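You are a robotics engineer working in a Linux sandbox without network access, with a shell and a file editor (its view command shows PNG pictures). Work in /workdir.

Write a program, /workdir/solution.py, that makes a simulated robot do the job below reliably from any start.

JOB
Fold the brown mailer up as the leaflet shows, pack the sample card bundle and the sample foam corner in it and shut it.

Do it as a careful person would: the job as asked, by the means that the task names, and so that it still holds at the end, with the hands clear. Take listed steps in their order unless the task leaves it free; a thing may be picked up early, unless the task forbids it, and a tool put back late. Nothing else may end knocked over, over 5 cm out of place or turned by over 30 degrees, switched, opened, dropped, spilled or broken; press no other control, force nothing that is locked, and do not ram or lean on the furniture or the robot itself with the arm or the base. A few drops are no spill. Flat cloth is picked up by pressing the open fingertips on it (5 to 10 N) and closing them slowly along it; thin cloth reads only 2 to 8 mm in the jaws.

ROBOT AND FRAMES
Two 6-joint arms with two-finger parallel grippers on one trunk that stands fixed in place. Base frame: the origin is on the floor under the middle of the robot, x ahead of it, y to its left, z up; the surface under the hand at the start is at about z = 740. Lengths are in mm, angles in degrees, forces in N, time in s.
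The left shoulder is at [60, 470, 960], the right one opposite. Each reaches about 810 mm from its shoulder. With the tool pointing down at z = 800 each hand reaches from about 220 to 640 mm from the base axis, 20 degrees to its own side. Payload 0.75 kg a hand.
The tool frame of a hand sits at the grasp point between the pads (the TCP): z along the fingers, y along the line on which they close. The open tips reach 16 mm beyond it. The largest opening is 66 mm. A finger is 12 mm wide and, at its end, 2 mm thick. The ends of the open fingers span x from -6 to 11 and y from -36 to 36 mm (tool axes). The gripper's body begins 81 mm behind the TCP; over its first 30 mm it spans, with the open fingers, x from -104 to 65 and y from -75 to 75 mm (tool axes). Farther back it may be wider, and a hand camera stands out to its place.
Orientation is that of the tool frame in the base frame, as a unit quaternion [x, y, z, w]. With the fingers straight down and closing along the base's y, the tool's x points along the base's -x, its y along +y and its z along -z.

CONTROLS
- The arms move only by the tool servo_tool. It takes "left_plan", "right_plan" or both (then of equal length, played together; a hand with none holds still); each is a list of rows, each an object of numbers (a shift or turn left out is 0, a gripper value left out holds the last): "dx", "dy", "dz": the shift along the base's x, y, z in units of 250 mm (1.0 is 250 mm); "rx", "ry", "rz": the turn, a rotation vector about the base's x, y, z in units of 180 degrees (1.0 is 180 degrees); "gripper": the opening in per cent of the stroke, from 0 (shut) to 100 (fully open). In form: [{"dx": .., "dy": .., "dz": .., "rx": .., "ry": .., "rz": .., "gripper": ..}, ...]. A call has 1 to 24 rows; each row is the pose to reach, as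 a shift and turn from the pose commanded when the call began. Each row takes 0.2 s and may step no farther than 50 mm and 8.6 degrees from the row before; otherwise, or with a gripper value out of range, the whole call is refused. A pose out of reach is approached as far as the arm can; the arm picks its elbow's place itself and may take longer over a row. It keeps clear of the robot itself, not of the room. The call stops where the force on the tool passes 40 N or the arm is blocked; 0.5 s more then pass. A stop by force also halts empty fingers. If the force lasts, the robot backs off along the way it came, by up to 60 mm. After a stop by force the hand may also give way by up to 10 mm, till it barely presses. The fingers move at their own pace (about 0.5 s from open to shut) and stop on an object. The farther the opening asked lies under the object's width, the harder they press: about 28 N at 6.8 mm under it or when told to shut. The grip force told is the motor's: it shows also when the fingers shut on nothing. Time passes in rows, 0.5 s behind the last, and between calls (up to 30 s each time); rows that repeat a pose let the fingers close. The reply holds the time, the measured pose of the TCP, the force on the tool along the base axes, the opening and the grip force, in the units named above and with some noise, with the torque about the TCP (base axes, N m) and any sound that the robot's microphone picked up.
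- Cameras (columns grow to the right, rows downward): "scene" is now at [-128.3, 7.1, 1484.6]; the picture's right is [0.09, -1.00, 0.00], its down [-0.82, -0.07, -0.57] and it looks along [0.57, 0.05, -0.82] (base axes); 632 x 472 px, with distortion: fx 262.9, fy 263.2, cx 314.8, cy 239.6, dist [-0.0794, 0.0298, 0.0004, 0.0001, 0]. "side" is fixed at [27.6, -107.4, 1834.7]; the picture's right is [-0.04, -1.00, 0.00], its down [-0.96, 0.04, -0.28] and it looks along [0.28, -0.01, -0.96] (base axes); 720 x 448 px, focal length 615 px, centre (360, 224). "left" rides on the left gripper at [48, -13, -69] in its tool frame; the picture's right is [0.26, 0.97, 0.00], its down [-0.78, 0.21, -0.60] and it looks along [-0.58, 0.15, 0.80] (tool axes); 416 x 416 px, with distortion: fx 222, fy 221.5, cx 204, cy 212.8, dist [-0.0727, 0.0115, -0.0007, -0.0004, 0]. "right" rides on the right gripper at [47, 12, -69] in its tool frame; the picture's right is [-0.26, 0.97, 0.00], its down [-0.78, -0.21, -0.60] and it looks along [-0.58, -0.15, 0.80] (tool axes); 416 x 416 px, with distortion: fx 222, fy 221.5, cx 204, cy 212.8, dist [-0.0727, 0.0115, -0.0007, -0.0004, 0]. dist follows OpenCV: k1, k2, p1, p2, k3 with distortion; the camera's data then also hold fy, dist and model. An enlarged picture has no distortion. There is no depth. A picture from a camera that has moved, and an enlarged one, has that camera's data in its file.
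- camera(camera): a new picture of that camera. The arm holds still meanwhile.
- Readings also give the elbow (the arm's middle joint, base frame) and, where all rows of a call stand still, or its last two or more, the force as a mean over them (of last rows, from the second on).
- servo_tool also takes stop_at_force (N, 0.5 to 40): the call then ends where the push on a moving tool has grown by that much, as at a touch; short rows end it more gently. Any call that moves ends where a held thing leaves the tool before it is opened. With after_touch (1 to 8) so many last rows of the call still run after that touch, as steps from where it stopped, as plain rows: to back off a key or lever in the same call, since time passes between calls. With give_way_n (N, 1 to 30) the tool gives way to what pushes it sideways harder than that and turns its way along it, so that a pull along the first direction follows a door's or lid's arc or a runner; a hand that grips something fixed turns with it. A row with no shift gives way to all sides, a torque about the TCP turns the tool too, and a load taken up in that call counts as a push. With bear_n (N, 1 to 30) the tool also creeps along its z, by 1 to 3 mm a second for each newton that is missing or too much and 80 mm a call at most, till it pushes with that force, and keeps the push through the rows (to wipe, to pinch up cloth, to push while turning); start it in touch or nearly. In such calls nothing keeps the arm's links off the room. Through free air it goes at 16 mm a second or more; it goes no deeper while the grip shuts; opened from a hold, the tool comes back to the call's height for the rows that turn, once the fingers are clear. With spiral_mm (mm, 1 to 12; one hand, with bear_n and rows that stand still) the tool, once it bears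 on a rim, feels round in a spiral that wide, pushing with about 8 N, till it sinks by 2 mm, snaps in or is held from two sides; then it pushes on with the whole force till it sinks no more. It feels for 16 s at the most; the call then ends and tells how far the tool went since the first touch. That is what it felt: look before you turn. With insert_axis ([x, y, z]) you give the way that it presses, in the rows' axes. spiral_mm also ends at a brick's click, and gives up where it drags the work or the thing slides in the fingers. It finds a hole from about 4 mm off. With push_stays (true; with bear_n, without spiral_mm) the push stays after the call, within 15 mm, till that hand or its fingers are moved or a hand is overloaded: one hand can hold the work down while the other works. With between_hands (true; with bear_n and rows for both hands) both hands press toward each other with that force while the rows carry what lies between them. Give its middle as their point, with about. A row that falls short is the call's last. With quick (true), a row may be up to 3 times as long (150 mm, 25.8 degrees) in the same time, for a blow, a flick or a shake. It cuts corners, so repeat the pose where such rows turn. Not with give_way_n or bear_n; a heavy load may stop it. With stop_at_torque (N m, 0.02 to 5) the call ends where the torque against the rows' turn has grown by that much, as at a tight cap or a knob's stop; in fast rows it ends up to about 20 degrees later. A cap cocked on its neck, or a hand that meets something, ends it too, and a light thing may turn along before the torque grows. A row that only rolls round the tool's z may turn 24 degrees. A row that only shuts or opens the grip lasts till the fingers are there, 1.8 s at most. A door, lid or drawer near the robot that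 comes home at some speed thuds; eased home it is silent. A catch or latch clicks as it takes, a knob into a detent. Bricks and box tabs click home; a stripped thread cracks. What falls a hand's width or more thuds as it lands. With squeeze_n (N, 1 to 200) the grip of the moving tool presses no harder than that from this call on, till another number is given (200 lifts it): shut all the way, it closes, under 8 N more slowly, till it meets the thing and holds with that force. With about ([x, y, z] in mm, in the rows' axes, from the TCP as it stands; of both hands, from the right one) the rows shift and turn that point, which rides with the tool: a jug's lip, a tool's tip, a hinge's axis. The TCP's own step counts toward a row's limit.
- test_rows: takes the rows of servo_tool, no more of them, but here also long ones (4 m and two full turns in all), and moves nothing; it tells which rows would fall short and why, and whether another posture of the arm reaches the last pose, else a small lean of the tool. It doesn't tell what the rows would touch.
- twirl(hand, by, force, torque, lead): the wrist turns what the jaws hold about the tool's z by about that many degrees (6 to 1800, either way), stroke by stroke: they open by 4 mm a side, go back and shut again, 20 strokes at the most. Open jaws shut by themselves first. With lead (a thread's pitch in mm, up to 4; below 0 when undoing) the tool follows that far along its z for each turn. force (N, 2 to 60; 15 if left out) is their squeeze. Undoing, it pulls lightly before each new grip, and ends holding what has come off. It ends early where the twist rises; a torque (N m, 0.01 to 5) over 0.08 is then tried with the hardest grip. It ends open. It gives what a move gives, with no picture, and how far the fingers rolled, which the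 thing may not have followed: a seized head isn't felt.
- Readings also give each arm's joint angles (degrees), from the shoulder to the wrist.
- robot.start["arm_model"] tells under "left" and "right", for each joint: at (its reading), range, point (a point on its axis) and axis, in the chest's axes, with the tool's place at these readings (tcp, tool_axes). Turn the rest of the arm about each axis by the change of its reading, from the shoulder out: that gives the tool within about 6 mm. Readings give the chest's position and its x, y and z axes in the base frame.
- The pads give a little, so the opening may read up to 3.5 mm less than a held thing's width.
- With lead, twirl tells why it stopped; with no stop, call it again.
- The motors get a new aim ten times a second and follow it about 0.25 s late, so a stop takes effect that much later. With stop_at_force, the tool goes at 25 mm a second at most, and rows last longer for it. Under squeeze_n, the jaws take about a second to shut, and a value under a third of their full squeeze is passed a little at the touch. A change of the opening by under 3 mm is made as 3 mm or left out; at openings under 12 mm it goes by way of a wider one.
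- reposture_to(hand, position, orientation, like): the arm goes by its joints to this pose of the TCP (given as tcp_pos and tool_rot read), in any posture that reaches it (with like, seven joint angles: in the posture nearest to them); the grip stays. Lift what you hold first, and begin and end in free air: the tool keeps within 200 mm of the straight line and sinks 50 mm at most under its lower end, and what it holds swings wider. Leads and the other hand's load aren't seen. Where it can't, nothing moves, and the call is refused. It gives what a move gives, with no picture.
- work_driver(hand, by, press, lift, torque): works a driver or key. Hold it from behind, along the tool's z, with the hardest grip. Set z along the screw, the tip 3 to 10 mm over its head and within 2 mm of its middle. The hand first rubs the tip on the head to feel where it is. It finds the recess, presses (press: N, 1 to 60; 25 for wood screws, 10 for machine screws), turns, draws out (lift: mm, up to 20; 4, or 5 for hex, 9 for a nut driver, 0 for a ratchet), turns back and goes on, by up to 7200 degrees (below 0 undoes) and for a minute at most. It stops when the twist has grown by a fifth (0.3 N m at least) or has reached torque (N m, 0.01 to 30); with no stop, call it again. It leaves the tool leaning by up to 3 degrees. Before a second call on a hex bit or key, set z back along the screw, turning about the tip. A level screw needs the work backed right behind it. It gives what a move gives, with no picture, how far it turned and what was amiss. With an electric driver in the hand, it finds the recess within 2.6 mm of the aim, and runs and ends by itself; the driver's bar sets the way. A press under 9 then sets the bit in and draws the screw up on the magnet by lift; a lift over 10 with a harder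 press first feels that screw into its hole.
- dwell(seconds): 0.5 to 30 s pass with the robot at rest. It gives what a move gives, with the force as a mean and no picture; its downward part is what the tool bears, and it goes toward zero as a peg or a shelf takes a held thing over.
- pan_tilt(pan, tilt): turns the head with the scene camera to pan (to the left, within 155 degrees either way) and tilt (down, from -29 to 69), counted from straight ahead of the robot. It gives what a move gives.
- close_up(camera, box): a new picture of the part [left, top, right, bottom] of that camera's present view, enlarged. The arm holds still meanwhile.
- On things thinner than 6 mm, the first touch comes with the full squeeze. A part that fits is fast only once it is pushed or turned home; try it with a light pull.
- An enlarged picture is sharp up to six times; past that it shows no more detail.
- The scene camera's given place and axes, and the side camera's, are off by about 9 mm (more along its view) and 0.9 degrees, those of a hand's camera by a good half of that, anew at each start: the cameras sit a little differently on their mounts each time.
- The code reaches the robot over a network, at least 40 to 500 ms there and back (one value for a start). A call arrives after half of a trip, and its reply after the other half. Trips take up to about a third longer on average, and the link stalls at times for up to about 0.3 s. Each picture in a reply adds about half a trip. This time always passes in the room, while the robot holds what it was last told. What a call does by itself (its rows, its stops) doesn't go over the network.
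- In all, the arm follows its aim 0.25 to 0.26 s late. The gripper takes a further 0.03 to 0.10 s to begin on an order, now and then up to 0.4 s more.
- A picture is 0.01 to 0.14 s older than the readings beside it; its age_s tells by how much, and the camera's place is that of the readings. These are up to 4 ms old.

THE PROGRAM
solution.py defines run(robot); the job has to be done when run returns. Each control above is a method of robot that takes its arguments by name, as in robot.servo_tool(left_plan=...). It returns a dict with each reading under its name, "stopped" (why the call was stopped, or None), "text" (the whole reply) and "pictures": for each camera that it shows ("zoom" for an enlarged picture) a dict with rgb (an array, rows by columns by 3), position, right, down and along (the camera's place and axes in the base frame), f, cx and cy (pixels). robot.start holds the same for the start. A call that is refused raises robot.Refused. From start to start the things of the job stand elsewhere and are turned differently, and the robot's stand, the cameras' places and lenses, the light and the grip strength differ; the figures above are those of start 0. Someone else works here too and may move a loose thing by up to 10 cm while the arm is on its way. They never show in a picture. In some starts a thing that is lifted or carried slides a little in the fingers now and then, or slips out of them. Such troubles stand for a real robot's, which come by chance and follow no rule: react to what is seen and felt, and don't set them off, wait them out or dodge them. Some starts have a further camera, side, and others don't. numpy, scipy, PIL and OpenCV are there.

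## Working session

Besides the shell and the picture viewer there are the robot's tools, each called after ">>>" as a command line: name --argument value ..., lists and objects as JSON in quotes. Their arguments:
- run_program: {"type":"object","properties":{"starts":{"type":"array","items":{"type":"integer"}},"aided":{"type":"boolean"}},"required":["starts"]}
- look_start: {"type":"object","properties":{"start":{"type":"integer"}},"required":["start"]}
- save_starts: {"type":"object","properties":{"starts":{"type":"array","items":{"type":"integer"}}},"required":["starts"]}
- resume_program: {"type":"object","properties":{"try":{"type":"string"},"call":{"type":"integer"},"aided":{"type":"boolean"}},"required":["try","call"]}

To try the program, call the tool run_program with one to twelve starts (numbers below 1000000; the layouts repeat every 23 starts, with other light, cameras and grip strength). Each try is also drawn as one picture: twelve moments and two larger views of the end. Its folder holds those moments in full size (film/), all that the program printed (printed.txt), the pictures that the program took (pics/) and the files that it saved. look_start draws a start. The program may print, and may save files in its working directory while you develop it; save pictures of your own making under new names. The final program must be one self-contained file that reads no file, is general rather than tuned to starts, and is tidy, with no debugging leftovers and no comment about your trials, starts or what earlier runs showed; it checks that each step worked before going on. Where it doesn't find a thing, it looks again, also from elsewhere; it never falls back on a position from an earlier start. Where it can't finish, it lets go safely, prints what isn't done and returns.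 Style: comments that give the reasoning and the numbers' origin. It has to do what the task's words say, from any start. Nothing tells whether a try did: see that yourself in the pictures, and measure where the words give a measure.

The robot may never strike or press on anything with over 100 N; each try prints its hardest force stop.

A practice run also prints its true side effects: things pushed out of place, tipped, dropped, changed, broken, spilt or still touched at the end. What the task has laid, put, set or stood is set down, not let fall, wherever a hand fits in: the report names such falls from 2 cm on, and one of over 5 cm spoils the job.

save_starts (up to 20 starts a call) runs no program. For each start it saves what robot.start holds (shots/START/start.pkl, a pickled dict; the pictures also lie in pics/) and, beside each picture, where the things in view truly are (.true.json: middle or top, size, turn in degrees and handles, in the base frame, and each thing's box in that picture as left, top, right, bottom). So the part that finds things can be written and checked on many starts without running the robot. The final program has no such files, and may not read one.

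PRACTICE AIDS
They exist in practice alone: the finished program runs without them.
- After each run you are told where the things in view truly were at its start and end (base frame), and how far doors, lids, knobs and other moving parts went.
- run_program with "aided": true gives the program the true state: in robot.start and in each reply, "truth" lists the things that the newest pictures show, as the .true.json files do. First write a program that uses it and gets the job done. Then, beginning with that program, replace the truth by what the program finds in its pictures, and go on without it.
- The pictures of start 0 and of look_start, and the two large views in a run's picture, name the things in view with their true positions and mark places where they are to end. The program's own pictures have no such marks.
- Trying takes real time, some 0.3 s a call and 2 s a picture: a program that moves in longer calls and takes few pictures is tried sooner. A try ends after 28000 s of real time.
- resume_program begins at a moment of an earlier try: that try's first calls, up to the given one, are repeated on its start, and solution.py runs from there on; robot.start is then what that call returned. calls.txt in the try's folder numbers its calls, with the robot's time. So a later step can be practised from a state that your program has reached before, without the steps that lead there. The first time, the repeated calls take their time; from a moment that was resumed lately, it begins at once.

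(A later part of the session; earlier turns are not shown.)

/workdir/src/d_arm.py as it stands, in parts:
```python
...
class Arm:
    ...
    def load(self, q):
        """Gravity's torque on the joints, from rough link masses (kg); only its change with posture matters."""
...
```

```bash
cd /workdir && cat src/a_geom.py src/b_model.py src/d_arm.py
```

```text
import cv2
import numpy as np
from scipy.optimize import least_squares
from scipy.spatial.transform import Rotation

HANDS = ('left', 'right')
SIDE = {'left': -1, 'right': 1}      # sign of the mailer's X on that hand's side
OTHER = {'left': 'right', 'right': 'left'}
# All work is done in the base frame lowered onto the table top.
TABLE = np.array([0.0, 0.0, 740.0])


class Failed(Exception):
    """A step could not be done; the text says which."""


def unit(v):
    v = np.asarray(v, float)
    return v / np.linalg.norm(v)


def spin(vector):
    """Rotation matrix of a rotation vector in radians."""
    return cv2.Rodrigues(np.asarray(vector, float))[0]


def rot(axis, degrees):
    return spin(unit(axis) * np.radians(degrees))


def turn_between(R0, R1):
    return Rotation.from_matrix(R1 @ R0.T).as_rotvec()


def yawed(degrees):
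    return rot([0, 0, 1], degrees)


def aim(fingers, camera):
    """Tool orientation with the fingers along one direction and the camera side (+x) toward another."""
    z = unit(fingers)
    y = unit(np.cross(z, camera))
    return np.c_[np.cross(y, z), y, z]


def wrap(degrees, period=360):
    return (degrees + period / 2) % period - period / 2


# ---------------------------------------------------------------- the mailer
# Mailer frame: origin under the middle of the base, X along it to the right, Y toward the lid.
BOARD = 3.0
HALF_X, HALF_Y = 93.2, 56.6          # creases of the side walls and of the front and back wall


def make_panels():
    """The flat blank's panels: parent, crease and outline in mm; 'cut' lists the free edges."""
    panels = {}

    def add(name, parent, crease, outward, outline, cut):
        panels[name] = dict(parent=parent, crease=np.array([*crease, BOARD / 2]),
                            axis=np.cross([*outward, 0], [0, 0, 1.0]), outline=np.array(outline, float), cut=cut)

    def arc(x, y, r, first, last, n):
        return [(x + r * np.cos(a), y + r * np.sin(a)) for a in np.radians(np.linspace(first, last, n))]

    add('base', None, (0, 0), (1, 0), [(-93.2, -56.6), (93.2, -56.6), (93.2, 56.6), (-93.2, 56.6)], [])
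    add('front', 'base', (0, -56.6), (0, -1),
        [(-90, -56.6), (-90, -119)] + arc(0, -119, 11, 180, 0, 5) + [(90, -119), (90, -56.6)], range(1, 7))
    add('back', 'base', (0, 56.6), (0, 1), [(90, 56.6), (90, 119.5), (-90, 119.5), (-90, 56.6)], [])
    add('lid', 'back', (0, 119.5), (0, 1), [(82, 119.5), (82, 229), (-82, 229), (-82, 119.5)], [])
    add('flap', 'lid', (0, 229), (0, 1),
        [(78, 229)] + arc(58, 267, 20, 0, 90, 4) + arc(-58, 267, 20, 90, 180, 4) + [(-78, 229)], range(9))
    for hand, s in SIDE.items():
        def add_side(name, parent, x, outline, cut):
            add(f'{hand} {name}', parent, (s * x, 0), (s, 0), [(s * a, b) for a, b in outline], cut)

        add_side('outer', 'base', 93.2, [(93.2, -58), (156.3, -58), (156.3, 58), (93.2, 58)], [0, 2])
        add_side('top', f'{hand} outer', 156.3, [(156.3, -54), (163.1, -54), (163.1, 54), (156.3, 54)], [])
        add_side('inner', f'{hand} top', 163.1,
                 [(163.1, -54)] + [(225.4, y) for y in (-51, -42, -18, 18, 42, 51)] + [(163.1, 54)], [0, 1, 3, 5, 6])
        for t, wall in ((-1, 'front'), (1, 'back')):
            add_side(f'{wall} ear', wall, 90,
                     [(90, t * 59.5), (143, t * 59.5), (143, t * 101), (118, t * 115), (90, t * 117)], range(4))
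        add_side('wing', 'lid', 82,
                 [(82, 121.5), (100, 126), (116, 136), (129, 151), (137, 168), (137, 203), (82, 223)], range(6))
    return panels


PANELS = make_panels()


class Mailer:
    """Where the mailer lies and how far each crease is folded (degrees, inward)."""

    def __init__(self, x, y, yaw, folds=None):
        self.x, self.y, self.yaw = x, y, yaw
        self.folds = {name: 0.0 for name in PANELS if name != 'base'} | (folds or {})

    def but(self, folds=None):
        return Mailer(self.x, self.y, self.yaw, self.folds | (folds or {}))

    @property
    def axes(self):
        return yawed(self.yaw)

    def world(self, point):
        return np.asarray(point, float) @ self.axes.T + [self.x, self.y, 0]

    def local(self, point):
        return (np.asarray(point, float) - [self.x, self.y, 0]) @ self.axes

    def placed(self):
        """For each panel the rotation and shift that carry it from the flat blank into the room."""
        out = {'base': (self.axes, np.array([self.x, self.y, 0.0]))}
        for name, fold in self.folds.items():
            panel = PANELS[name]
            R, t = out[panel['parent']]
            Q = spin(panel['axis'] * np.radians(fold))
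            out[name] = (R @ Q, t + R @ (panel['crease'] - Q @ panel['crease']))
        return out

    def on(self, name, x, y):
        """Mailer-frame place of the point of a panel that lies at x, y in the flat blank."""
        R, t = self.placed()[name]
        return self.local(R @ [x, y, BOARD / 2] + t)


# ---------------------------------------------------------------- the arms
JOINTS = [0, 1, 3, 4, 5, 6]          # the third of the seven readings is a fixed joint
OPEN = 66.0
TIP = np.array([2.5, 0.0, 16.0])     # middle between the finger ends, in the tool frame
# The soft joints: degrees of give for each N m, and the usual size of three causes of lag with how much they vary:
# a constant, a sag for each N m of gravity, and friction (which at the shoulder grows with the load).
GIVE = np.radians([0.75, 0.26, 0.27, 0.7, 0.55, 0.7])
USUAL_LAG = np.radians([[0, 0, 0.25], [0.35, 0.09, 0.6], [0, 0.19, 0.55], [0, 0.4, 0.23], [0, 0.3, 0.25], [0, 0, 0.38]])
LAG_SPREAD = np.radians([0.3, 0.05, 0.12])
LAG_NOISE = np.radians(0.25)


class Way:
    """A pose of the TCP to pass through, the opening (None keeps it) and the force to exert there."""

    def __init__(self, p, R, opening=None, push=(0, 0, 0)):
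        self.p, self.R, self.opening, self.push = np.asarray(p, float), R, opening, np.asarray(push, float)


class Arm:
    """One arm's kinematics, the errors of its readings, and how its soft joints lag behind their command."""

    def __init__(self, hand, start):
        model, chest = start['arm_model'][hand], np.array(start['chest position']) - TABLE
        self.hand = hand
        self.rest = np.radians(np.array(model['at'])[JOINTS])
        self.limits = np.radians(np.array(model['range'])[JOINTS])
        self.points = np.array(model['point'])[JOINTS] + chest
        self.axes = np.array([unit(a) for a in np.array(model['axis'])[JOINTS]])
        self.tcp = np.array(model['tcp']) + chest
        self.tool = Rotation.from_matrix(np.array(model['tool_axes']).T).as_matrix()
        self.errors = np.zeros(18)       # joint zeros; shift and turn of the arm's foot; the same of its camera
        self.lag_terms, self.lag_doubt = USUAL_LAG.copy(), np.array([np.diag(LAG_SPREAD ** 2)] * 6)
        self.read(start)
        self.wanted, self.command, self.heading = self.q, self.q, np.zeros(6)
        self.opening, self.push = OPEN, np.zeros(3)
        self.trim, self.extra = np.zeros(3), 0.0     # local corrections of the aim (mm) and of a downward push (N)

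    def read(self, reply):
        self.q = np.radians(np.array(reply[self.hand + '_joint angles'])[JOINTS])
        self.force = np.array(reply[self.hand + '_force'])
        self.width = reply[self.hand + '_gripper_width']

    def chain(self, q):
        """TCP, tool axes, joint places and joint axes as the robot itself reckons them."""
        R, t, points, axes = np.eye(3), np.zeros(3), [], []
        for point, axis, angle in zip(self.points, self.axes, q - self.rest):
            points.append(R @ point + t)
            axes.append(R @ axis)
            Q = spin(axis * angle)
            R, t = R @ Q, t + R @ (point - Q @ point)
        return R @ self.tcp + t, R @ self.tool, np.array(points), np.array(axes)

    def pose(self, q=None, errors=None):
        """The true TCP and tool axes at these joint readings."""
        errors = self.errors if errors is None else errors
        p, R = self.chain((self.q if q is None else q) + errors[:6])[:2]
        Q = spin(errors[9:12])
        return self.points[1] + errors[6:9] + Q @ (p - self.points[1]), Q @ R

    def solve(self, p, R, q, limited=True):
        """Joint readings near q for a true pose, or None where it is out of reach."""
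        for _ in range(40):
            p1, R1 = self.pose(q)
            miss = np.r_[p - p1, 200 * turn_between(R1, R)]      # 200 mm: from the wrist to the TCP
            if np.abs(miss).max() < 0.05:
                return q if not limited or ((q > self.limits[:, 0]) & (q < self.limits[:, 1])).all() else None
            tcp, _, points, axes = self.chain(q + self.errors[:6])
            J = np.r_[np.cross(axes, tcp - points).T, 200 * axes.T]
            step = np.linalg.solve(J.T @ J + 4 * np.eye(6), J.T @ miss)
            q = q + step * min(1, 0.4 / np.abs(step).max())
        return None

    def posture(self, p, R):
        """The one posture used for a pose: elbow up and wrist bent downward, so no move crosses a straight wrist."""
        away = p - self.points[0]
        waist = np.arctan2(away[1], away[0]) * np.sign(self.axes[0, 2])
        q = self.solve(p, R, np.r_[waist, np.radians([10, 100, 0, 70, 0])], limited=False)
        if q is None:
            return None
        if wrap(q[4], 2 * np.pi) < 0:
            q = q * [1, 1, 1, 1, -1, 1] + [0, 0, 0, np.pi, 0, np.pi]
        return self.solve(p, R, wrap(q, 2 * np.pi))

    def load(self, q):
        """Gravity's torque on the joints, from rough link masses (kg); only its change with posture matters."""
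        p, R, points, axes = self.chain(q)
        masses = ((0.8, 1, 0.3 * points[1] + 0.7 * points[2]), (0.55, 2, 0.4 * points[2] + 0.6 * points[3]),
                  (0.4, 3, 0.4 * points[3] + 0.6 * points[4]), (0.85, 5, p - 110 * R[:, 2]))
        torque = np.zeros(6)
        for mass, last, centre in masses:
            torque[:last + 1] += mass * (axes * np.cross(centre - points, [0, 0, -0.00981])).sum(1)[:last + 1]
        return torque

    def lag_causes(self, q, heading):
        load = self.load(q)
        return np.c_[np.ones(6), load, -heading * np.array([1, 0.08 + 0.142 * abs(load[1]), 1, 1, 1, 1])]

    def lag(self, q, heading):
        """Reading minus command in free air, for joints that last moved in the given senses."""
        return (self.lag_terms * self.lag_causes(q, heading)).sum(1)

    def learn(self, joints):
        """Refines the lag terms of these joints with the lag now read (a Kalman update)."""
        causes, surprise = self.lag_causes(self.q, self.heading), self.q - self.command - self.lag(self.q, self.heading)
        for k in np.flatnonzero(joints):
            gain = self.lag_doubt[k] @ causes[k] / (causes[k] @ self.lag_doubt[k] @ causes[k] + LAG_NOISE ** 2)
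            self.lag_terms[k] += gain * np.clip(surprise[k], -3 * LAG_NOISE, 3 * LAG_NOISE)
            self.lag_doubt[k] -= np.outer(gain, causes[k] @ self.lag_doubt[k])

    def lead(self, q, push):
        """How far the joints must be commanded beyond q for the fingertips to exert a force."""
        p, R, points, axes = self.chain(q)
        return GIVE * (np.cross(axes, p + R @ TIP - points) @ push) / 1000


def between(pose0, pose1, step, turn):
    """Evenly spaced poses after pose0 up to pose1, at most step mm and turn degrees apart."""
    (p0, R0), (p1, R1) = pose0, pose1
    v = turn_between(R0, R1)
    n = int(max(1, np.ceil(np.linalg.norm(p1 - p0) / step), np.ceil(np.degrees(np.linalg.norm(v)) / turn)))
    return [(p0 + (p1 - p0) * i / n, spin(v * i / n) @ R0) for i in range(1, n + 1)]


class Arms:
    """Moves both arms along true poses; each joint is commanded ahead by its sag and friction."""

    def __init__(self, robot):
        self.robot = robot
        self.arm = {hand: Arm(hand, robot.start) for hand in HANDS}
        self.reply = robot.start

    def take(self, reply):
        self.reply = reply
        for arm in self.arm.values():
            arm.read(reply)
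        return reply

    def reposture(self, hand, p, R):
        """Goes to a pose as the robot reads it; after this the command is known in absolute terms."""
        arm = self.arm[hand]
        self.take(self.robot.reposture_to(hand=hand, position=(p + TABLE).tolist(),
                                          orientation=Rotation.from_matrix(R).as_quat().tolist()))
        errors, arm.errors = arm.errors, np.zeros(18)
        arm.command, arm.wanted = arm.solve(p, R, arm.q), arm.q
        arm.errors = errors
        if arm.command is None:
            raise Failed(f'the {hand} arm does not reach its resting place')

    def play(self, commands, **options):
        """Sends lists of (joint command, opening); returns False if the robot stopped on the way."""
        rows = {}
        for hand, path in commands.items():
            arm, rows[hand] = self.arm[hand], []
            last = arm.chain(arm.command)[:2]
            for q, opening in path:
                pose = arm.chain(q)[:2]
                rows[hand] += [(step, q, opening) for step in between(last, pose, 49, 8.5)]
                last = pose
        count = max(map(len, rows.values()))
        begin = {hand: self.arm[hand].chain(self.arm[hand].command)[:2] for hand in rows}
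        for first in range(0, count, 24):
            plans = {}
            for hand, path in rows.items():
                arm, (p0, R0), plan = self.arm[hand], begin[hand], []
                for i in range(first, min(count, first + 24)):
                    (p, R), arm.command, opening = path[min(i, len(path) - 1)]
                    values = np.r_[(p - p0) / 250, turn_between(R0, R) / np.pi]
                    plan.append(dict(zip(('dx', 'dy', 'dz', 'rx', 'ry', 'rz'), values.tolist())))
                    if opening is not None:
                        plan[-1]['gripper'], arm.opening = float(100 * opening / OPEN), opening
                plans[hand + '_plan'], begin[hand] = plan, (p, R)
            if self.take(self.robot.servo_tool(**plans, **options))['stopped']:
                for hand in rows:
                    arm = self.arm[hand]
                    arm.wanted, arm.command, arm.push = arm.q, arm.q, np.zeros(3)     # a stop resets the command
                return False
        return True

    def move(self, ways, step=40, turn=7, free=True, **options):
        """Moves hands through lists of Ways, in rows of step mm and turn degrees; free says that nothing is touched."""
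        commands, ends = {}, {}
        for hand, way in ways.items():
            arm, commands[hand] = self.arm[hand], []
            q, heading, push, run = arm.wanted, arm.heading, arm.push, np.zeros(6)
            last, goal = arm.pose(q), q + arm.lead(q, push)
            for point in way:
                p, next_push = point.p + arm.trim, point.push - [0, 0, arm.extra * (point.push[2] < 0)]
                poses = between(last, (p, point.R), step, turn)
                for pose, force in zip(poses, np.linspace(push, next_push, len(poses) + 1)[1:]):
                    q = arm.solve(*pose, q)
                    if q is None:
                        raise Failed(f'the {hand} arm does not reach {np.round(pose[0] + TABLE)}')
                    change = q + arm.lead(q, force) - goal
                    goal = goal + change
                    heading = np.clip(heading + change / np.radians(0.08), -1, 1)
                    run = np.where(run * change >= 0, run, 0) + change
                    commands[hand].append((goal - arm.lag(q, heading), point.opening))
                last, push = (p, point.R), next_push
            ends[hand] = q, heading, push, run
        if not self.play(commands, **options):
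            return False
        for hand, (q, heading, push, run) in ends.items():
            arm = self.arm[hand]
            arm.wanted, arm.heading, arm.push = q, heading, push
            if free and not push.any():
                # Only a joint that has run clear of its sticking range tells anything about its lag.
                arm.learn(np.abs(run) > np.radians(0.7))
        return True
```

```bash
cd /workdir && cat src/c_vision.py src/e_find.py src/f_cell.py
```

```text
# ---------------------------------------------------------------- pictures
class View:
    """A picture with its camera, and maps of how brown and how bright it is and of where the robot is."""

    def __init__(self, picture):
        self.data = picture
        self.position = picture['position'] - TABLE
        self.axes = Rotation.from_matrix(np.c_[picture['right'], picture['down'], picture['along']]).as_matrix()
        self.rgb = cv2.GaussianBlur(picture['rgb'].astype(np.float32), (0, 0), 0.7)
        self.size = np.array(self.rgb.shape[1::-1])
        self.bright = self.rgb.sum(2)
        self.brown = (self.rgb[..., 0] - self.rgb[..., 2]) / (self.bright + 60)
        # The robot is black or dark grey; the opening spares the board's thin dark edges.
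        dark = (self.bright < 130) | ((self.bright < 260) & (np.ptp(self.rgb, axis=2) < 0.04 * self.bright + 3))
        kernel = np.ones((5, 5), np.uint8)
        self.robot = cv2.dilate(cv2.morphologyEx(dark.astype(np.uint8), cv2.MORPH_OPEN, kernel), kernel).astype(np.float32)

    def moved(self, change):
        """The same picture with its camera shifted by change[:3] and turned by change[3:]."""
        return self.at(self.position + change[:3], spin(change[3:]) @ self.axes)

    def at(self, position, axes):
        view = object.__new__(View)
        view.__dict__.update(self.__dict__, position=position, axes=axes)
        return view

    def project(self, points):
        d = (np.asarray(points, float) - self.position) @ self.axes
        depth = np.maximum(d[..., 2], 0.4 * np.linalg.norm(d, axis=-1))     # keeps what is behind out of the picture
        x, y = d[..., 0] / depth, d[..., 1] / depth
        if 'dist' in self.data:
            k1, k2, p1, p2, k3 = self.data['dist']
            r2 = x * x + y * y
            gain = 1 + r2 * (k1 + r2 * (k2 + r2 * k3))
            x, y = (x * gain + 2 * p1 * x * y + p2 * (r2 + 2 * x * x),
                    y * gain + 2 * p2 * x * y + p1 * (r2 + 2 * y * y))
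        f = self.data['f']
        return np.stack([self.data['cx'] + f * x, self.data['cy'] + self.data.get('fy', f) * y], -1)

    def inside(self, pixels):
        return ((pixels > 2) & (pixels < self.size - 3)).all(-1)


def sample(image, pixels):
    pixels = pixels.astype(np.float32)
    return cv2.remap(image, pixels[..., 0], pixels[..., 1], cv2.INTER_LINEAR, borderMode=cv2.BORDER_REPLICATE)


def make_edges(spacing=4.0):
    """Points along all panel edges: panel number, place in the flat blank, outward direction, is it a cut edge."""
    rows = []
    for number, panel in enumerate(PANELS.values()):
        corners = panel['outline']
        sense = np.sign(cv2.contourArea(corners.astype(np.float32), True))
        for i, (a, b) in enumerate(zip(corners, np.roll(corners, -1, 0))):
            along, count = unit(b - a), max(1, int(np.linalg.norm(b - a) / spacing))
            for part in (np.arange(count) + 0.5) / count:
                rows.append([number, *(a + part * (b - a)), BOARD / 2, sense * along[1], -sense * along[0], 0, i in panel['cut']])
    rows = np.array(rows, float)
    return rows[:, 0].astype(int), rows[:, 1:4], rows[:, 4:7], rows[:, 7] > 0


EDGE_PANEL, EDGE_PLACE, EDGE_OUTWARD, EDGE_CUT = make_edges()


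def edge_points(mailer, eye):
    """The edge points in the room, on the face of the board that is turned to the eye, and their directions."""
    placed = list(mailer.placed().values())
    R = np.array([p[0] for p in placed])[EDGE_PANEL]
    points = np.einsum('nij,nj->ni', R, EDGE_PLACE) + np.array([p[1] for p in placed])[EDGE_PANEL]
    normal = R[:, :, 2] * np.sign(((eye - points) * R[:, :, 2]).sum(1))[:, None]
    return points + normal * BOARD / 2, np.einsum('nij,nj->ni', R, EDGE_OUTWARD), normal


def first_hit(mailer, eye, points):
    """For the rays from the eye through the points: the first panel met (or -1), and how far beyond the point."""
    rays = points - eye
    nearest, panel_hit = np.full(len(points), np.inf), np.full(len(points), -1)
    for number, (name, (R, t)) in enumerate(mailer.placed().items()):
        origin, d = (eye - t) @ R, rays @ R
        reach = (BOARD / 2 - origin[2]) / np.where(np.abs(d[:, 2]) < 1e-9, 1e-9, d[:, 2])
        x, y = (origin[:2] + reach[:, None] * d[:, :2]).T[..., None]
        a = PANELS[name]['outline']
        b = np.roll(a, -1, 0)
        crossing = ((a[:, 1] > y) != (b[:, 1] > y)) & (x < a[:, 0] + (y - a[:, 1]) * (b[:, 0] - a[:, 0]) / (b[:, 1] - a[:, 1] + 1e-9))
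        hit = (crossing.sum(1) % 2 == 1) & (reach > 0) & (reach < nearest)
        nearest[hit], panel_hit[hit] = reach[hit], number
    return panel_hit, (nearest - 1) * np.linalg.norm(rays, axis=1)


def seen_edges(view, mailer):
    """The edge points that the view should show: numbers, pixels, outward picture directions, is it the outline."""
    points, outward, normal = edge_points(mailer, view.position)
    pixels = view.project(points)
    along = view.project(points + np.cross(normal, outward)) - pixels
    across = np.c_[along[:, 1], -along[:, 0]] / (np.linalg.norm(along, axis=1, keepdims=True) + 1e-9)
    across *= np.sign(((view.project(points + outward) - pixels) * across).sum(1))[:, None]
    ray = points - view.position
    ray /= np.linalg.norm(ray, axis=1, keepdims=True)
    aside = across @ view.axes[:, :2].T
    front, depth = first_hit(mailer, view.position, points - 2 * outward)
    visible = view.inside(pixels) & ((front == EDGE_PANEL) | (depth > -3)) & (np.abs((ray * normal).sum(1)) > 0.06)
    behind = first_hit(mailer, view.position, points + 5 * aside)[0]
    chosen = np.flatnonzero(visible & (np.linalg.norm(along, axis=1) > 0.05))
    return chosen, pixels[chosen], across[chosen], behind[chosen] < 0


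def find_outline(view, pixels, across, reach):
    """Looks across the expected outline, up to reach pixels, for the step from brown to not brown."""
    steps = np.arange(-reach - 1.5, reach + 1.6, 0.5)
    line = pixels[:, None] + across[:, None] * steps[:, None]
    brown = sample(view.brown, line)
    free = (sample(view.robot, line) < 0.1) & view.inside(line)
    fall, steps = (brown[:, :-6] - brown[:, 6:]) * free[:, 3:-3], steps[3:-3]
    best = (np.minimum(fall, 0.25) * (1 - 0.3 * np.abs(steps) / reach) + 0.1 * fall).argmax(1).clip(2, len(steps) - 3)
    near = np.take_along_axis(fall, best[:, None] + np.arange(-2, 3), 1)
    weight = near.clip(0) ** 4 + 1e-12
    offset = steps[best] + 0.5 * weight @ np.arange(-2, 3) / weight.sum(1)
    found = (near[:, 2] > 0.07) & (near[:, 0] > 0) & (near[:, 4] > 0)
    return pixels + across * offset[:, None], found, free[:, len(steps) // 2 + 3]


def fit_outline(scene, spread, reaches):
    """Fits parameters so that the model's outline lies on the pictured one.

    scene(parameters) gives the view and the mailer; spread is how far each parameter may be expected to be from
    zero. Returns the parameters, their information matrix, the number of outline points that agree, and their share.
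    """
    spread = np.asarray(spread, float)
    x, prior = np.zeros(len(spread)), np.diag(spread ** -2)
    for reach in reaches:
        view, mailer = scene(x)
        chosen, pixels, across, outline = seen_edges(view, mailer)
        if outline.sum() < 10:
            return x, prior, 0, 0.0
        target, found, free = find_outline(view, pixels[outline], across[outline], reach)
        chosen, target, across = chosen[outline][found], target[found], across[outline][found]

        def misses(parameters):
            v, m = scene(parameters)
            return ((v.project(edge_points(m, v.position)[0][chosen]) - target) * across).sum(1)

        miss = misses(x)
        slope = np.stack([(misses(x + d) - miss) / d.sum() for d in np.diag(spread / 100)], 1)
        step = np.zeros(len(x))
        for k in range(5):
            # Cauchy weights with a shrinking scale: stray matches count less and less.
            scale = max(reach / (2 + 2 * k), 0.6)
            weight = 0.25 / (scale ** 2 + (miss + slope @ step) ** 2)
            information = slope.T @ (slope * weight[:, None]) + prior
            step = -np.linalg.solve(information, slope.T @ (weight * miss) + prior @ x)
        x = x + step
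    agree = int((np.abs(miss + slope @ step) < 1.5).sum())
    return x, information, agree, agree / max(free.sum(), agree, 1)


# ---------------------------------------------------------------- finding things
def table_map(view, image, xs, ys, height=0.0):
    """An image of the view laid out on a level plane: rows follow xs, columns follow ys."""
    grid = np.stack([*np.meshgrid(xs, ys, indexing='ij'), np.full((len(xs), len(ys)), height)], -1)
    pixels = view.project(grid)
    return sample(image, pixels) * (view.inside(pixels) if image.ndim == 2 else view.inside(pixels)[..., None])


def search_blank(view):
    """Coarse place of the flat blank: its shape is slid and turned over a map of brown (+1) and table (-1)."""
    cell, half = 4.0, 76
    xs, ys = np.arange(-200, 1000, cell), np.arange(-750, 750, cell)
    evidence = np.clip((view.brown - 0.02) / 0.05, -1, 1) * (1 - view.robot)
    evidence = table_map(view, evidence.astype(np.float32), xs, ys)
    evidence[(xs < 200) | (xs > 720)] = 0            # the robot's deck hides the near part; the wall is beyond
    best = (-np.inf, None)
    for yaw in range(-180, 180, 4):
        shape = np.zeros((2 * half + 1, 2 * half + 1), np.float32)
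        for panel in PANELS.values():
            corners = panel['outline'] @ yawed(yaw)[:2, :2].T / cell + half
            cv2.fillPoly(shape, [np.round(corners[:, ::-1]).astype(np.int32)], 1.0)
        _, score, _, (column, row) = cv2.minMaxLoc(cv2.matchTemplate(evidence, shape, cv2.TM_CCORR))
        if score > best[0]:
            best = (score, Mailer(xs[row + half], ys[column + half], yaw))
    return best[1]


def finger_corner(side, width):
    """The corner of a finger end that stands out farthest in the hand's picture, in the tool frame."""
    return np.array([6.5, side * (width / 2 + 0.9), 17.3])


def find_finger_corner(view, guess, side):
    """The outermost point of the black finger near the expected pixel."""
    (x, y), half = np.round(guess).astype(int), 36
    patch = cv2.resize(view.bright[y - half:y + half, x - half:x + half], None, fx=4, fy=4)
    dark = (patch < 0.45 * np.percentile(patch, [5, 75]).sum()).astype(np.uint8)
    count, labels, stats, _ = cv2.connectedComponentsWithStats(dark)
    if count < 2:
        return guess
    rows, columns = np.nonzero(labels == 1 + stats[1:, cv2.CC_STAT_AREA].argmax())
    i = (-rows - side * 0.5 * columns).argmax()
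    return (np.array([columns[i], rows[i]]) + 0.5) / 4 - 0.5 + [x - half, y - half]


# ---------------------------------------------------------------- the work cell
DOWN = aim([0, 0, -1], [-1, 0, 0])
REST = {'left': np.array([300.0, 400, 210]), 'right': np.array([300.0, -400, 210])}
# Hand poses for calibrating: lean of the fingers forward and inward, turn about the vertical, distance of the camera.
# None leans straight away from the shoulder, where the wrist would be singular.
SURVEY = ((0.0, 0.0, -20, 290), (0.5, -0.2, -50, 230), (0.3, -0.3, -100, 250), (0.0, 0.0, -90, 210), (-0.25, 0.3, -70, 280),
          (-0.3, 0.6, 10, 270), (-0.4, 0.6, 60, 230), (0.1, 0.2, 100, 260), (0.0, 0.2, 40, 220), (0.2, 0.1, -10, 240))


class Cell(Arms):
    """The arms together with the cameras and what is known of the mailer."""

    def __init__(self, robot):
        super().__init__(robot)
        self.overview = View(robot.start['pictures']['scene'])
        self.scene_error = np.zeros(6)
        self.mailer = None

    def picture(self, camera):
        return View(self.robot.camera(camera=camera)['pictures'][camera])

    def close_up(self, points):
        """An enlarged scene picture that holds the given points."""
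        pixels = self.overview.moved(self.scene_error).project(points)
        size = self.overview.size
        half = np.minimum(size / 2, size * max(((np.ptp(pixels, axis=0) / 2 + 8) / size).max(), 1 / 12))
        middle = np.clip((pixels.min(0) + pixels.max(0)) / 2, half, size - half)
        box = [int(v) for v in (*(middle - half), *(middle + half))]
        return View(self.robot.close_up(camera='scene', box=box)['pictures']['zoom']).moved(self.scene_error)

    def mailer_view(self, mailer):
        return self.close_up(edge_points(mailer, self.overview.position)[0])

    def fit_mailer(self, view, guess, folds=None, slack=10.0):
        """Fits the place, and the creases in folds (name: expected error in degrees), to a view."""
        folds = folds or {}

        def changed(x):
            return Mailer(guess.x + x[0], guess.y + x[1], guess.yaw + x[2],
                          guess.folds | {name: guess.folds[name] + d for name, d in zip(folds, x[3:])})

        scale = view.data['f'] / np.linalg.norm(view.position - guess.world([0, 0, 0]))     # pixels per mm
        reaches = [max(4, round(slack * scale * k)) for k in (2, 2, 1.2, 0.7)] + [4, 4]
        x, _, count, share = fit_outline(lambda x: (view, changed(x)), [slack, slack, slack / 3, *folds.values()], reaches)
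        return changed(x), count, share

    def find_blank(self):
        guess = search_blank(self.picture('scene').moved(self.scene_error))
        view = self.mailer_view(guess)
        blank = self.fit_mailer(view, guess)[0]
        _, _, count, share = self.fit_camera(view, blank)
        return (blank, view) if count > 120 and share > 0.6 else (None, None)

    @staticmethod
    def fit_camera(view, blank):
        return fit_outline(lambda x: (view.moved(x), blank), [12] * 3 + [0.02] * 3, (30, 30, 20, 12, 8, 5, 4))

    def survey_poses(self, hand, blank):
        """Hand poses from which the hand's camera looks at the blank."""
        s = -SIDE[hand]
        for forward, inward, yaw, distance in SURVEY:
            R = aim([forward, -s * inward, -1], yawed(s * yaw) @ [-1, 0, 0])
            target = np.array([min(blank.x + 40, 390), blank.y + s * 50, 0])
            p = target - R @ (distance * unit([-0.58, 0.15 * s, 0.8]) + [48, -13 * s, -69])
            # Stay above the deck's edge, short of the leaflet and within easy reach.
            yield np.array([np.clip(p[0], 250, 370), s * np.clip(s * p[1], -20, 400), max(p[2], 115)]), R

    def survey(self, hand, blank):
        """Pictures of the blank from many postures; each gives the true pose of the camera relative to the blank."""
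        arm, fixes, corners = self.arm[hand], [], []
        for p, R in self.survey_poses(hand, blank):
            if arm.solve(p, R, arm.wanted) is None:
                continue
            self.move({hand: [Way(p, R, OPEN)]}, step=48, turn=8)
            view = self.picture(hand)
            p, R = arm.pose()
            mount = view.at((view.position - p) @ R, R.T @ view.axes)
            corners.append([find_finger_corner(view, mount.project(finger_corner(side, arm.width)), side) for side in (-1, 1)])
            x, information, count, share = fit_outline(lambda x: (view.moved(x), blank), [20] * 3 + [0.06] * 3,
                                                       (35, 35, 30, 20, 12, 8, 5, 4))
            if count > 60 and share > 0.6:
                # Play in the joints adds about 0.5 mm and 0.1 degrees to the fit's own uncertainty.
                doubt = np.linalg.inv(information) + np.diag([0.5] * 3 + [0.002] * 3) ** 2
                fixes.append((arm.q, view.moved(x), np.linalg.cholesky(np.linalg.inv(doubt)).T))
        self.move({hand: [Way(REST[hand], DOWN, OPEN)]}, step=48, turn=8)
        return fixes, mount, np.median(corners, 0), arm.width

    def calibrate(self):
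        """Finds the errors of both arms and of the scene camera, with the flat blank as the gauge."""
        blank, view = self.find_blank()
        if blank is None:
            return False
        for arm in self.arm.values():
            arm.errors = np.zeros(18)
        surveys = {hand: self.survey(hand, blank) for hand in HANDS}
        again = self.find_blank()[0]
        if (again is None or np.hypot(again.x - blank.x, again.y - blank.y) > 2 or abs(wrap(again.yaw - blank.yaw)) > 1
                or min(len(s[0]) for s in surveys.values()) < 5):
            return False
        # Expected sizes: joint zeros, the arm's foot, the camera's mount; then the blank's place and the table's height.
        sizes = np.r_[np.radians([1, 1, 1, 2.5, 2.5, 2.5]), [4] * 3, np.radians([0.3] * 3), [4] * 3, np.radians([0.35] * 3)]
        sizes = np.r_[sizes, sizes, 20, 20, 10, 0.03]

        def misses(x):
            out, pivot, Q = [x / sizes], blank.world([0, 0, 0]), spin([0, 0, x[39]])
            for hand, errors in zip(HANDS, (x[:18], x[18:36])):
                fixes, mount, corners, width = surveys[hand]
                mount = mount.moved(errors[12:])
                out.append((mount.project([finger_corner(side, width) for side in (-1, 1)]) - corners).ravel() / 0.8)
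                for q, seen, weight in fixes:
                    p, R = self.arm[hand].pose(q, errors)
                    position = pivot + x[36:39] + Q @ (seen.position - pivot)
                    out.append(weight @ np.r_[p + R @ mount.position - position, turn_between(Q @ seen.axes, R @ mount.axes)])
            return np.concatenate(out)

        x = least_squares(misses, np.zeros(40), x_scale=sizes, loss='soft_l1', f_scale=2).x
        for hand, errors in zip(HANDS, (x[:18], x[18:36])):
            errors[8] -= x[38]
            self.arm[hand].errors, self.arm[hand].mount = errors, surveys[hand][1].moved(errors[12:])
        self.mailer = Mailer(blank.x + x[36], blank.y + x[37], blank.yaw + np.degrees(x[39]))
        change = self.fit_camera(view, self.mailer)[0]
        self.scene_error = np.r_[self.scene_error[:3] + change[:3],
                                 turn_between(np.eye(3), spin(change[3:]) @ spin(self.scene_error[3:]))]
        return True

    def prepare(self):
        for hand in HANDS:
            self.reposture(hand, REST[hand], DOWN)
        if not any(self.calibrate() for _ in range(3)):
            raise Failed('the flat mailer was not found')
```

```bash
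cd /workdir && cat dev/devjob.py dev/dry.py dev/coll.py dev/vis.py dev/show.py dev/lib.py; ls runs | tail -5; ls runs/030_start12
```

```text
from lib import *
import os
SHORT={'front wall':'front','back wall':'back','lid':'lid','tuck flap':'flap'}
for _h in HANDS: SHORT.update({_h+' outer wall':_h+' outer',_h+' wall top':_h+' top',_h+' inner wall':_h+' inner',_h+' front ear':_h+' front ear',_h+' back ear':_h+' back ear',_h+' lid wing':_h+' wing'})
def tfolds(truth): return {SHORT[t['name'][13:]]:t['now'] for t in truth or [] if 'now' in t}
def tpose(truth):
    for t in truth or []:
        if t['name']=='brown mailer': return t['centre'][:2]+[t['yaw'],t['tilt']]
    return []
def ab(n): return ''.join(w[0] for w in n.split()) if ' ' in n else n
def fs(f,lim=1.5): return ' '.join('%s=%.0f'%(ab(k),v) for k,v in sorted(f.items()) if abs(v)>lim)
class Rec:
    def __init__(s,robot): s.robot=robot; s.start=robot.start; s.log=[]; s.n=0; s.truth=None; s.job=None; s.tag=''; s.Refused=robot.Refused
    def __getattr__(s,name):
        f=getattr(s.robot,name)
        def call(**kw):
            r=f(**kw); s.n+=1
            if r.get('stopped'): print('STOP',s.n,r['stopped'])
            if 'sound' in r.get('text','').lower() or 'click' in r.get('text','').lower(): print('HEARD',s.n,[l for l in r['text'].split('\n') if 'sound' in l.lower() or 'click' in l.lower()])
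            for c,p in (r.get('pictures') or {}).items():
                if name not in('camera','close_up'): continue
                s.truth=r.get('truth'); p=dict(p); p['truth']=s.truth; p['tag']=s.tag; p['n']=s.n; p['state']={k:v for k,v in s.job.reply.items() if k not in('pictures','text','truth','arm_model')}
                j=s.job; p['scene_error']=j.scene_error; p['mailer']=j.mailer and (j.mailer.x,j.mailer.y,j.mailer.yaw,dict(j.mailer.folds)); p['errors']={h:j.arm[h].errors for h in HANDS}
                s.log.append((kw.get('camera')+('_zoom' if c=='zoom' else ''),p))
            return r
        return call
def begin(robot,cls,ck=None):
    rec=Rec(robot)
    if ck:
        d=pickle.load(open(ck,'rb')); j=object.__new__(cls); j.__dict__.update(d['job']); j.robot=rec; rec.n=d['n']; j.reply=d['reply']
    else: j=cls(rec)
    rec.job=j; return j
def check(j,name):
    if getattr(j,'dry',0): return
    d={k:v for k,v in j.__dict__.items() if k not in('robot','reply','play','move')}
    pickle.dump(dict(job=d,n=j.robot.n,reply={k:v for k,v in j.reply.items() if k!='pictures'}),open('ck_%s.pkl'%name,'wb')); print('CK',name,j.robot.n)
def end(j): pickle.dump(j.robot.log,open('log.pkl','wb'))
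def peek(j,tag,P=None,rad=150):
    j.robot.tag=tag
    if P is None: v=j.mailer_view(j.mailer)
    else: v=j.close_up(j.mailer.world(np.array(P)+rad*np.array([[1,0,0],[-1,0,0],[0,1,0],[0,-1,0]])))
    j.robot.tag=''; f=tfolds(j.robot.truth); print(tag,'|',fs(f),tpose(j.robot.truth)); return v,f
def tip(j,h,t=TIP): p,R=j.arm[h].pose(); return j.mailer.local(p+R@t)
def rep(j,h,tag='',t=TIP):
    a=j.arm[h]; p,R=a.pose(a.wanted); print(tag,h[0],'want',j.mailer.local(p+R@t),'at',tip(j,h,t),'F',a.force@j.mailer.axes)
def at(j,P,R,g=None,t=TIP,F=(0,0,0)):
    R=j.mailer.axes@R; return Way(j.mailer.world(P)-R@t,R,g,j.mailer.axes@F)
class Dry:
    start=None; Refused=Exception
    def dwell(s,**k): return s.job.reply
def dry(j):
    def play(commands,**o):
        for h,p in commands.items():
            a=j.arm[h]; a.command=p[-1][0]; a.q=a.command+a.lag(a.command,0)
            for q,g in p:
                if g is not None: a.opening=a.width=g
            P,R=a.pose(); z=min((P+R@(TIP+[0,s*a.opening/2,0]))[2] for s in(-1,1)); a.force=np.array([0,0,3*max(0,2-z)])
        return True
    for a in j.arm.values(): a.lag_terms=a.lag_terms*0; a.learn=lambda k:0; a.lead=lambda q,p:0*q
    j.play=play; j.close_up=lambda *a,**k:None; j.picture=lambda *a,**k:None; j.mailer_view=lambda *a,**k:None
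    j.fit_mailer=lambda v,g,*a,**k:(g,300,1.0); j.robot.robot.job=j; j.dry=True
_begin=begin
def begin(robot,cls,ck=None):
    if isinstance(robot,Dry) and not ck:
        robot.start=pickle.load(open('/workdir/shots/12/start.pkl','rb')); j=_begin(robot,cls); j.mailer=Mailer(*eval(os.environ.get('M','387,130,-88')))
        for h,a in j.arm.items(): a.q=a.wanted=a.command=a.solve(REST[h],DOWN,a.q)
        j.prepare=lambda:None
    else: j=_begin(robot,cls,ck)
    if isinstance(robot,Dry): dry(j)
    return j

def trace(j):
    move=j.move; j.robot.moves=[]
    def wrapped(ways,**o):
        q0={h:j.arm[h].q for h in ways}; ok=move(ways,**o)
        for h in ways:
            a=j.arm[h]; p,R,pts,ax=a.chain(a.q)
            j.robot.moves.append(dict(h=h,q=a.q,q0=q0[h],qc=a.command,want=a.wanted,s=a.heading,g=a.load(a.q),F=a.force,T=np.array(j.reply.get(h+'_wrist_torque',[0,0,0])),free=o.get('free',True),J=np.r_[np.cross(ax,p-pts).T,ax.T],R=R,tag=j.robot.tag,n=j.robot.n))
        return ok
    j.move=wrapped
def end(j):
    pickle.dump(j.robot.log,open('log.pkl','wb')); pickle.dump(j.robot.__dict__.get('moves',[]),open('moves.pkl','wb'))
def tf(j,n=None,P=(0,-60,30),r=110):
    j.close_up(j.mailer.world(np.array(P)+r*np.array([[1,0,0],[-1,0,0],[0,1,0],[0,-1,0]]))); f=tfolds(j.robot.truth)
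    return f.get(n,np.nan) if n else fs(f)
def hover(j,h,w,tol=0.8):
    a=j.arm[h]; off=np.zeros(3)
    for k in range(4):
        j.move({h:[Way(w.p+off,w.R,w.opening)]},free=k==0); e=w.p-a.pose()[0]
        if np.abs(e[:2]).max()<tol: break
        off=off+e*[1,1,0]
    return j.mailer.axes.T@off
def relook(j,tag='look'):
    v,f=peek(j,tag); j.mailer=j.fit_mailer(v,j.mailer.but(f))[0]
def wait(j,s): j.take(j.robot.dwell(seconds=s))
def note(j,tag):
    j.robot.tag=tag; j.close_up(j.mailer.world(np.array([[230,0,0],[-230,0,0],[0,200,100],[0,-120,0]]))); j.robot.tag=''
    if getattr(j,'dry',0): return
    s=' '.join('%s%s w%.0f F%s'%(h[0],np.round(j.where(h)).astype(int).tolist(),j.arm[h].width,np.round(j.arm[h].force@j.mailer.axes).astype(int).tolist()) for h in HANDS if j.where(h)[2]<170).replace(', ',',')
    print(' ',tag,s,'|',fs(tfolds(j.robot.truth)),str(tpose(j.robot.truth)).replace('.0','').replace(' ',''))
Hands.note=note
def relook(j,tag='look',dryf=None):
    if getattr(j,'dry',0): j.mailer=j.mailer.but(dryf); return
    j.robot.tag=tag; v=j.mailer_view(j.mailer); j.robot.tag=''; f=tfolds(j.robot.truth); m,c,s=j.fit_mailer(v,j.mailer.but(f),slack=14); j.mailer=m
    print(tag,'|',fs(f),tpose(j.robot.truth),'fit %.0f %.0f %.1f n%d %.2f'%(m.x,m.y,m.yaw,c,s))
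def fold(j,**f):
    j.mailer=j.mailer.but({k.replace('_',' '):v for k,v in f.items()})
import sys,os,runpy; sys.path.insert(0,'/workdir/dev')
import devjob
os.makedirs('/tmp/dry',exist_ok=True); os.chdir('/tmp/dry')
runpy.run_path('/workdir/solution.py')['run'](devjob.Dry())
from lib import *
from scipy.spatial import cKDTree
def boxpts(x,y,z,s=12):
    g=[np.linspace(a,b,max(2,int(abs(b-a)/s)+2)) for a,b in (x,y,z)]; P=np.stack(np.meshgrid(*g,indexing='ij'),-1).reshape(-1,3)
    lo,hi=P.min(0),P.max(0); return P[((P==lo)|(P==hi)).any(1)]
def hand_cloud(hand,g):
    parts={}
    for s,n in ((-1,'f-'),(1,'f+')):
        P=[]
        for d in list(range(0,74,5))+[85,97]:
            w=5.5+0.32*min(d,73)
            P+=[[2.5+x,s*(g/2+y),16-d] for x in np.linspace(-w,w,3+int(w/6)) for y in (0.087*min(d,73),min(1.8+0.43*d,27))]
        parts[n]=np.array(P)
    cy=13*SIDE[hand]
    parts['rail']=boxpts((-25,25),(-77,77),(-110,-81)); parts['cam']=boxpts((30,68),(cy-18,cy+18),(-105,-62))
    parts['d405']=boxpts((-104,-25),(-23,23),(-150,-95)); parts['wrist']=boxpts((-30,30),(-30,30),(-220,-110),18)
    return parts
def cloud(arm,q,g):
    p,R=arm.pose(q); parts={k:p+v@R.T for k,v in hand_cloud(arm.hand,g).items()}
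    _,_,pts,_=arm.chain(q); a,b=pts[2],pts[4]; u=unit(b-a); v=unit(np.cross(u,[0,0.1,1])); w=np.cross(u,v)
    parts['forearm']=np.array([a+(b-a)*t+32*(np.cos(k)*v+np.sin(k)*w) for t in np.linspace(0,1,14) for k in np.arange(0,6.2,0.8)])
    return parts
def boxdist(P,lo,hi):
    d=np.maximum(np.array(lo)-P,P-np.array(hi)); return np.where((d<0).all(1),d.max(1),np.linalg.norm(d.clip(0),axis=1))
def panel_dist(m,P,names=None):
    out={}
    for n,(R,t) in m.placed().items():
        if names and n not in names: continue
        L=(P-t)@R; o=PANELS[n]['outline']; near=(L[:,:2]>o.min(0)-25).all(1)&(L[:,:2]<o.max(0)+25).all(1)&(abs(L[:,2])<25)
        if not near.any(): continue
        c=o.astype(np.float32); d=np.array([max(0,-cv2.pointPolygonTest(c,(float(x),float(y)),True)) for x,y in L[near,:2]])
        out[n]=np.hypot(d,L[near,2]-1.5).min()-1.5
    return out
def audit(j,qs,gs,panels=False):
    C={h:cloud(j.arm[h],qs[h],gs[h]) for h in HANDS}; out={}
    A={h:np.vstack(list(C[h].values())) for h in HANDS}; N={h:np.concatenate([[k]*len(v) for k,v in C[h].items()]) for h in HANDS}
    d,i=cKDTree(A['left']).query(A['right']); k=d.argmin(); out['arms']=(d[k],N['left'][i[k]]+'/'+N['right'][k],18)
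    for h in HANDS:
        d=boxdist(A[h],[-400,-605,-100],[185,605,93]); out[h[0]+' deck']=(d.min(),N[h][d.argmin()],10)
        d=boxdist(A[h]-np.outer(A[h][:,2],[0.3,0,0]),[495,-700,-100],[900,50,265]); out[h[0]+' leaflet']=(d.min(),N[h][d.argmin()],10)
        k=~np.isin(N[h],['f-','f+']); out[h[0]+' table']=(A[h][k,2].min(),N[h][k][A[h][k,2].argmin()],12)
        out[h[0]+' q5']=(abs(np.degrees(qs[h][4])),'',14); a=j.arm[h]
        lim=np.degrees(np.minimum(qs[h]-a.limits[:,0],a.limits[:,1]-qs[h])); out[h[0]+' lim']=(lim.min(),'j%d'%lim.argmin(),8)
        out[h[0]+' reach']=(np.degrees(np.radians(168.7)-qs[h][2]),'',22)
        if panels and j.mailer:
            for part,P in C[h].items():
                if panels=='body' and part in('f-','f+'): continue
                for n,d in panel_dist(j.mailer,P).items(): out['%s %s:%s'%(h[0],part,n)]=(d,'',6)
    return out
def watch(j,panels='body'):
    play=j.play
    def wrapped(commands,**o):
        worst={}; gs={h:j.arm[h].opening for h in HANDS}
        for i in range(max(map(len,commands.values()))):
            qs={h:j.arm[h].q for h in HANDS}
            for h,p in commands.items():
                q,g=p[min(i,len(p)-1)]; qs[h]=q+j.arm[h].lag(q,0)-j.arm[h].lead(q,getattr(j,'_push',{}).get(h,j.arm[h].push)); gs[h]=gs[h] if g is None else g
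            for k,v in audit(j,qs,gs,panels).items():
                if v[0]<v[2] and (k=='arms' or k[0] in [h[0] for h in commands]) and v[0]<worst.get(k,(1e9,))[0]: worst[k]=v
        s=' '.join('%s=%.0f%s;'%(k,v[0],v[1] and '('+v[1]+')') for k,v in worst.items())
        if s and s!=getattr(watch,'last',''): print('   !',*[('%s:%d'%(f.name,f.lineno)) for f in __import__('traceback').extract_stack() if f.name not in('wrapped','move','wm') and 'workdir' in f.filename and 'dev' not in f.filename][-2:],s)
        watch.last=s
        return play(commands,**o)
    j.play=wrapped
    move=j.move
    def wm(ways,**o):
        j._push={h:(w[-1].push+j.arm[h].push)/2 for h,w in ways.items()}
        return move(ways,**o)
    j.move=wm
class Mock:
    Refused=Exception
    def __init__(s,st=12): s.start=pickle.load(open('/workdir/shots/%d/start.pkl'%st,'rb'))
def mock(cls,m,st=12):
    j=cls(Mock(st)); j.mailer=m
    for h,a in j.arm.items(): a.q=a.wanted=a.command=a.solve(REST[h],DOWN,a.q)
    def play(commands,**o):
        for h,p in commands.items():
            a=j.arm[h]; a.q=a.command=p[-1][0]
            for q,g in p:
                if g is not None: a.opening=a.width=g
        return True
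    j.play=play; return j
from devjob import *
from show import *
def load(a): return pickle.load(open(rundir(a)+'/log.pkl','rb'))
def draw(view,m,sc=1.0,allp=True):
    im=cv2.resize(view.data['rgb'],None,fx=sc,fy=sc,interpolation=cv2.INTER_AREA if sc<1 else cv2.INTER_CUBIC)
    ch,px,ac,ol=seen_edges(view,m)
    for u,o in zip(px,ol):
        if o or allp: cv2.circle(im,tuple(map(int,(u+.5)*sc)),1,(255,0,0) if o else (0,160,0),-1)
    return im
def offline(st=12):
    class R: start=pickle.load(open('/workdir/shots/%d/start.pkl'%st,'rb'))
    return Cell(R)
import sys,glob,pickle,numpy as np,cv2
sys.path.insert(0,'/workdir')
from mont import *
def last(): return sorted(glob.glob('/workdir/runs/*'),key=lambda p:int(p.split('/')[-1].split('_')[0]))[-1]
def rundir(a):
    if a=='-': return last()
    n,_,s=str(a).partition(':'); return sorted(glob.glob('/workdir/runs/%03d_start%s'%(int(n),s or '*')))[0]
if __name__=='__main__':
    d=rundir(sys.argv[1]); L=pickle.load(open(d+'/log.pkl','rb'))
    cols=int(sys.argv[2]); sc=float(sys.argv[3]); idx=eval(sys.argv[4]) if len(sys.argv)>4 else range(len(L))
    idx=[i for i in idx if i<len(L)]
    ims=[cv2.resize(L[i][1]['rgb'],None,fx=sc,fy=sc,interpolation=cv2.INTER_AREA) for i in idx]
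    mont(ims,cols,'/workdir/v/a.png',[f"{i} {L[i][1].get('tag','')}" for i in idx]); print(d,len(L))
import glob,pickle,sys,time
for _f in sorted(glob.glob('/workdir/src/*.py')): exec(compile(open(_f).read(),_f,'exec'))
np.set_printoptions(precision=1,suppress=True,linewidth=200)
026_start12
027_start12
028_start12
029_start12
030_start12
calls.txt
ck_b1.pkl
ck_w1.pkl
film
film.png
log.pkl
moves.pkl
pics
printed.txt
solution.py
```

View /workdir/start0/pics/000_scene.png

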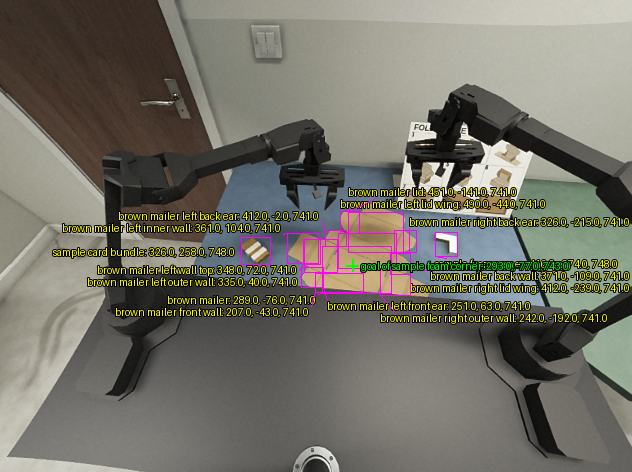

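```bash
cd /workdir && ls -t v | head -40; cat runs/030_start12/printed.txt | tail -40; python3 -c "
import json;d=json.load(open('shots/12/pics/000_scene.true.json')) if 0 else None" ; ls shots/12 shots/12/pics
```

```text
a.png
b.png
look |  [311.0, 117.0, -82.0, 0] fit 315 116 -82.3 n284 0.86
look |  [294.0, 113.0, -80.0, 0] fit 299 112 -80.2 n259 0.85
CK w1 80
STOP 90 stopped in row 1 (left hand): the held thing left the tool; the commanded pose is now the measured one
  squeezed l[-100,93,4] w3 F[1,2,2] |  [279,104,-77,0]
   ! bite:64 touch:26 l deck=-9(wrist); l table=-3(rail); l rail:front=0; l rail:left front ear=0;
  tilted l[-103,58,4] w0 F[0,2,7] |  [271,102,-75,0]
   ! bite:67 touch:26 l deck=6(rail);
look |  [263.0, 96.0, -73.0, 0] fit 267 96 -73.5 n247 0.86
CK b1 99
shots/12:
pics
start.pkl

shots/12/pics:
000_left.json
000_left.png
000_left.true.json
000_right.json
000_right.png
000_right.true.json
000_scene.json
000_scene.png
000_scene.true.json
000_side.json
000_side.png
000_side.true.json
```

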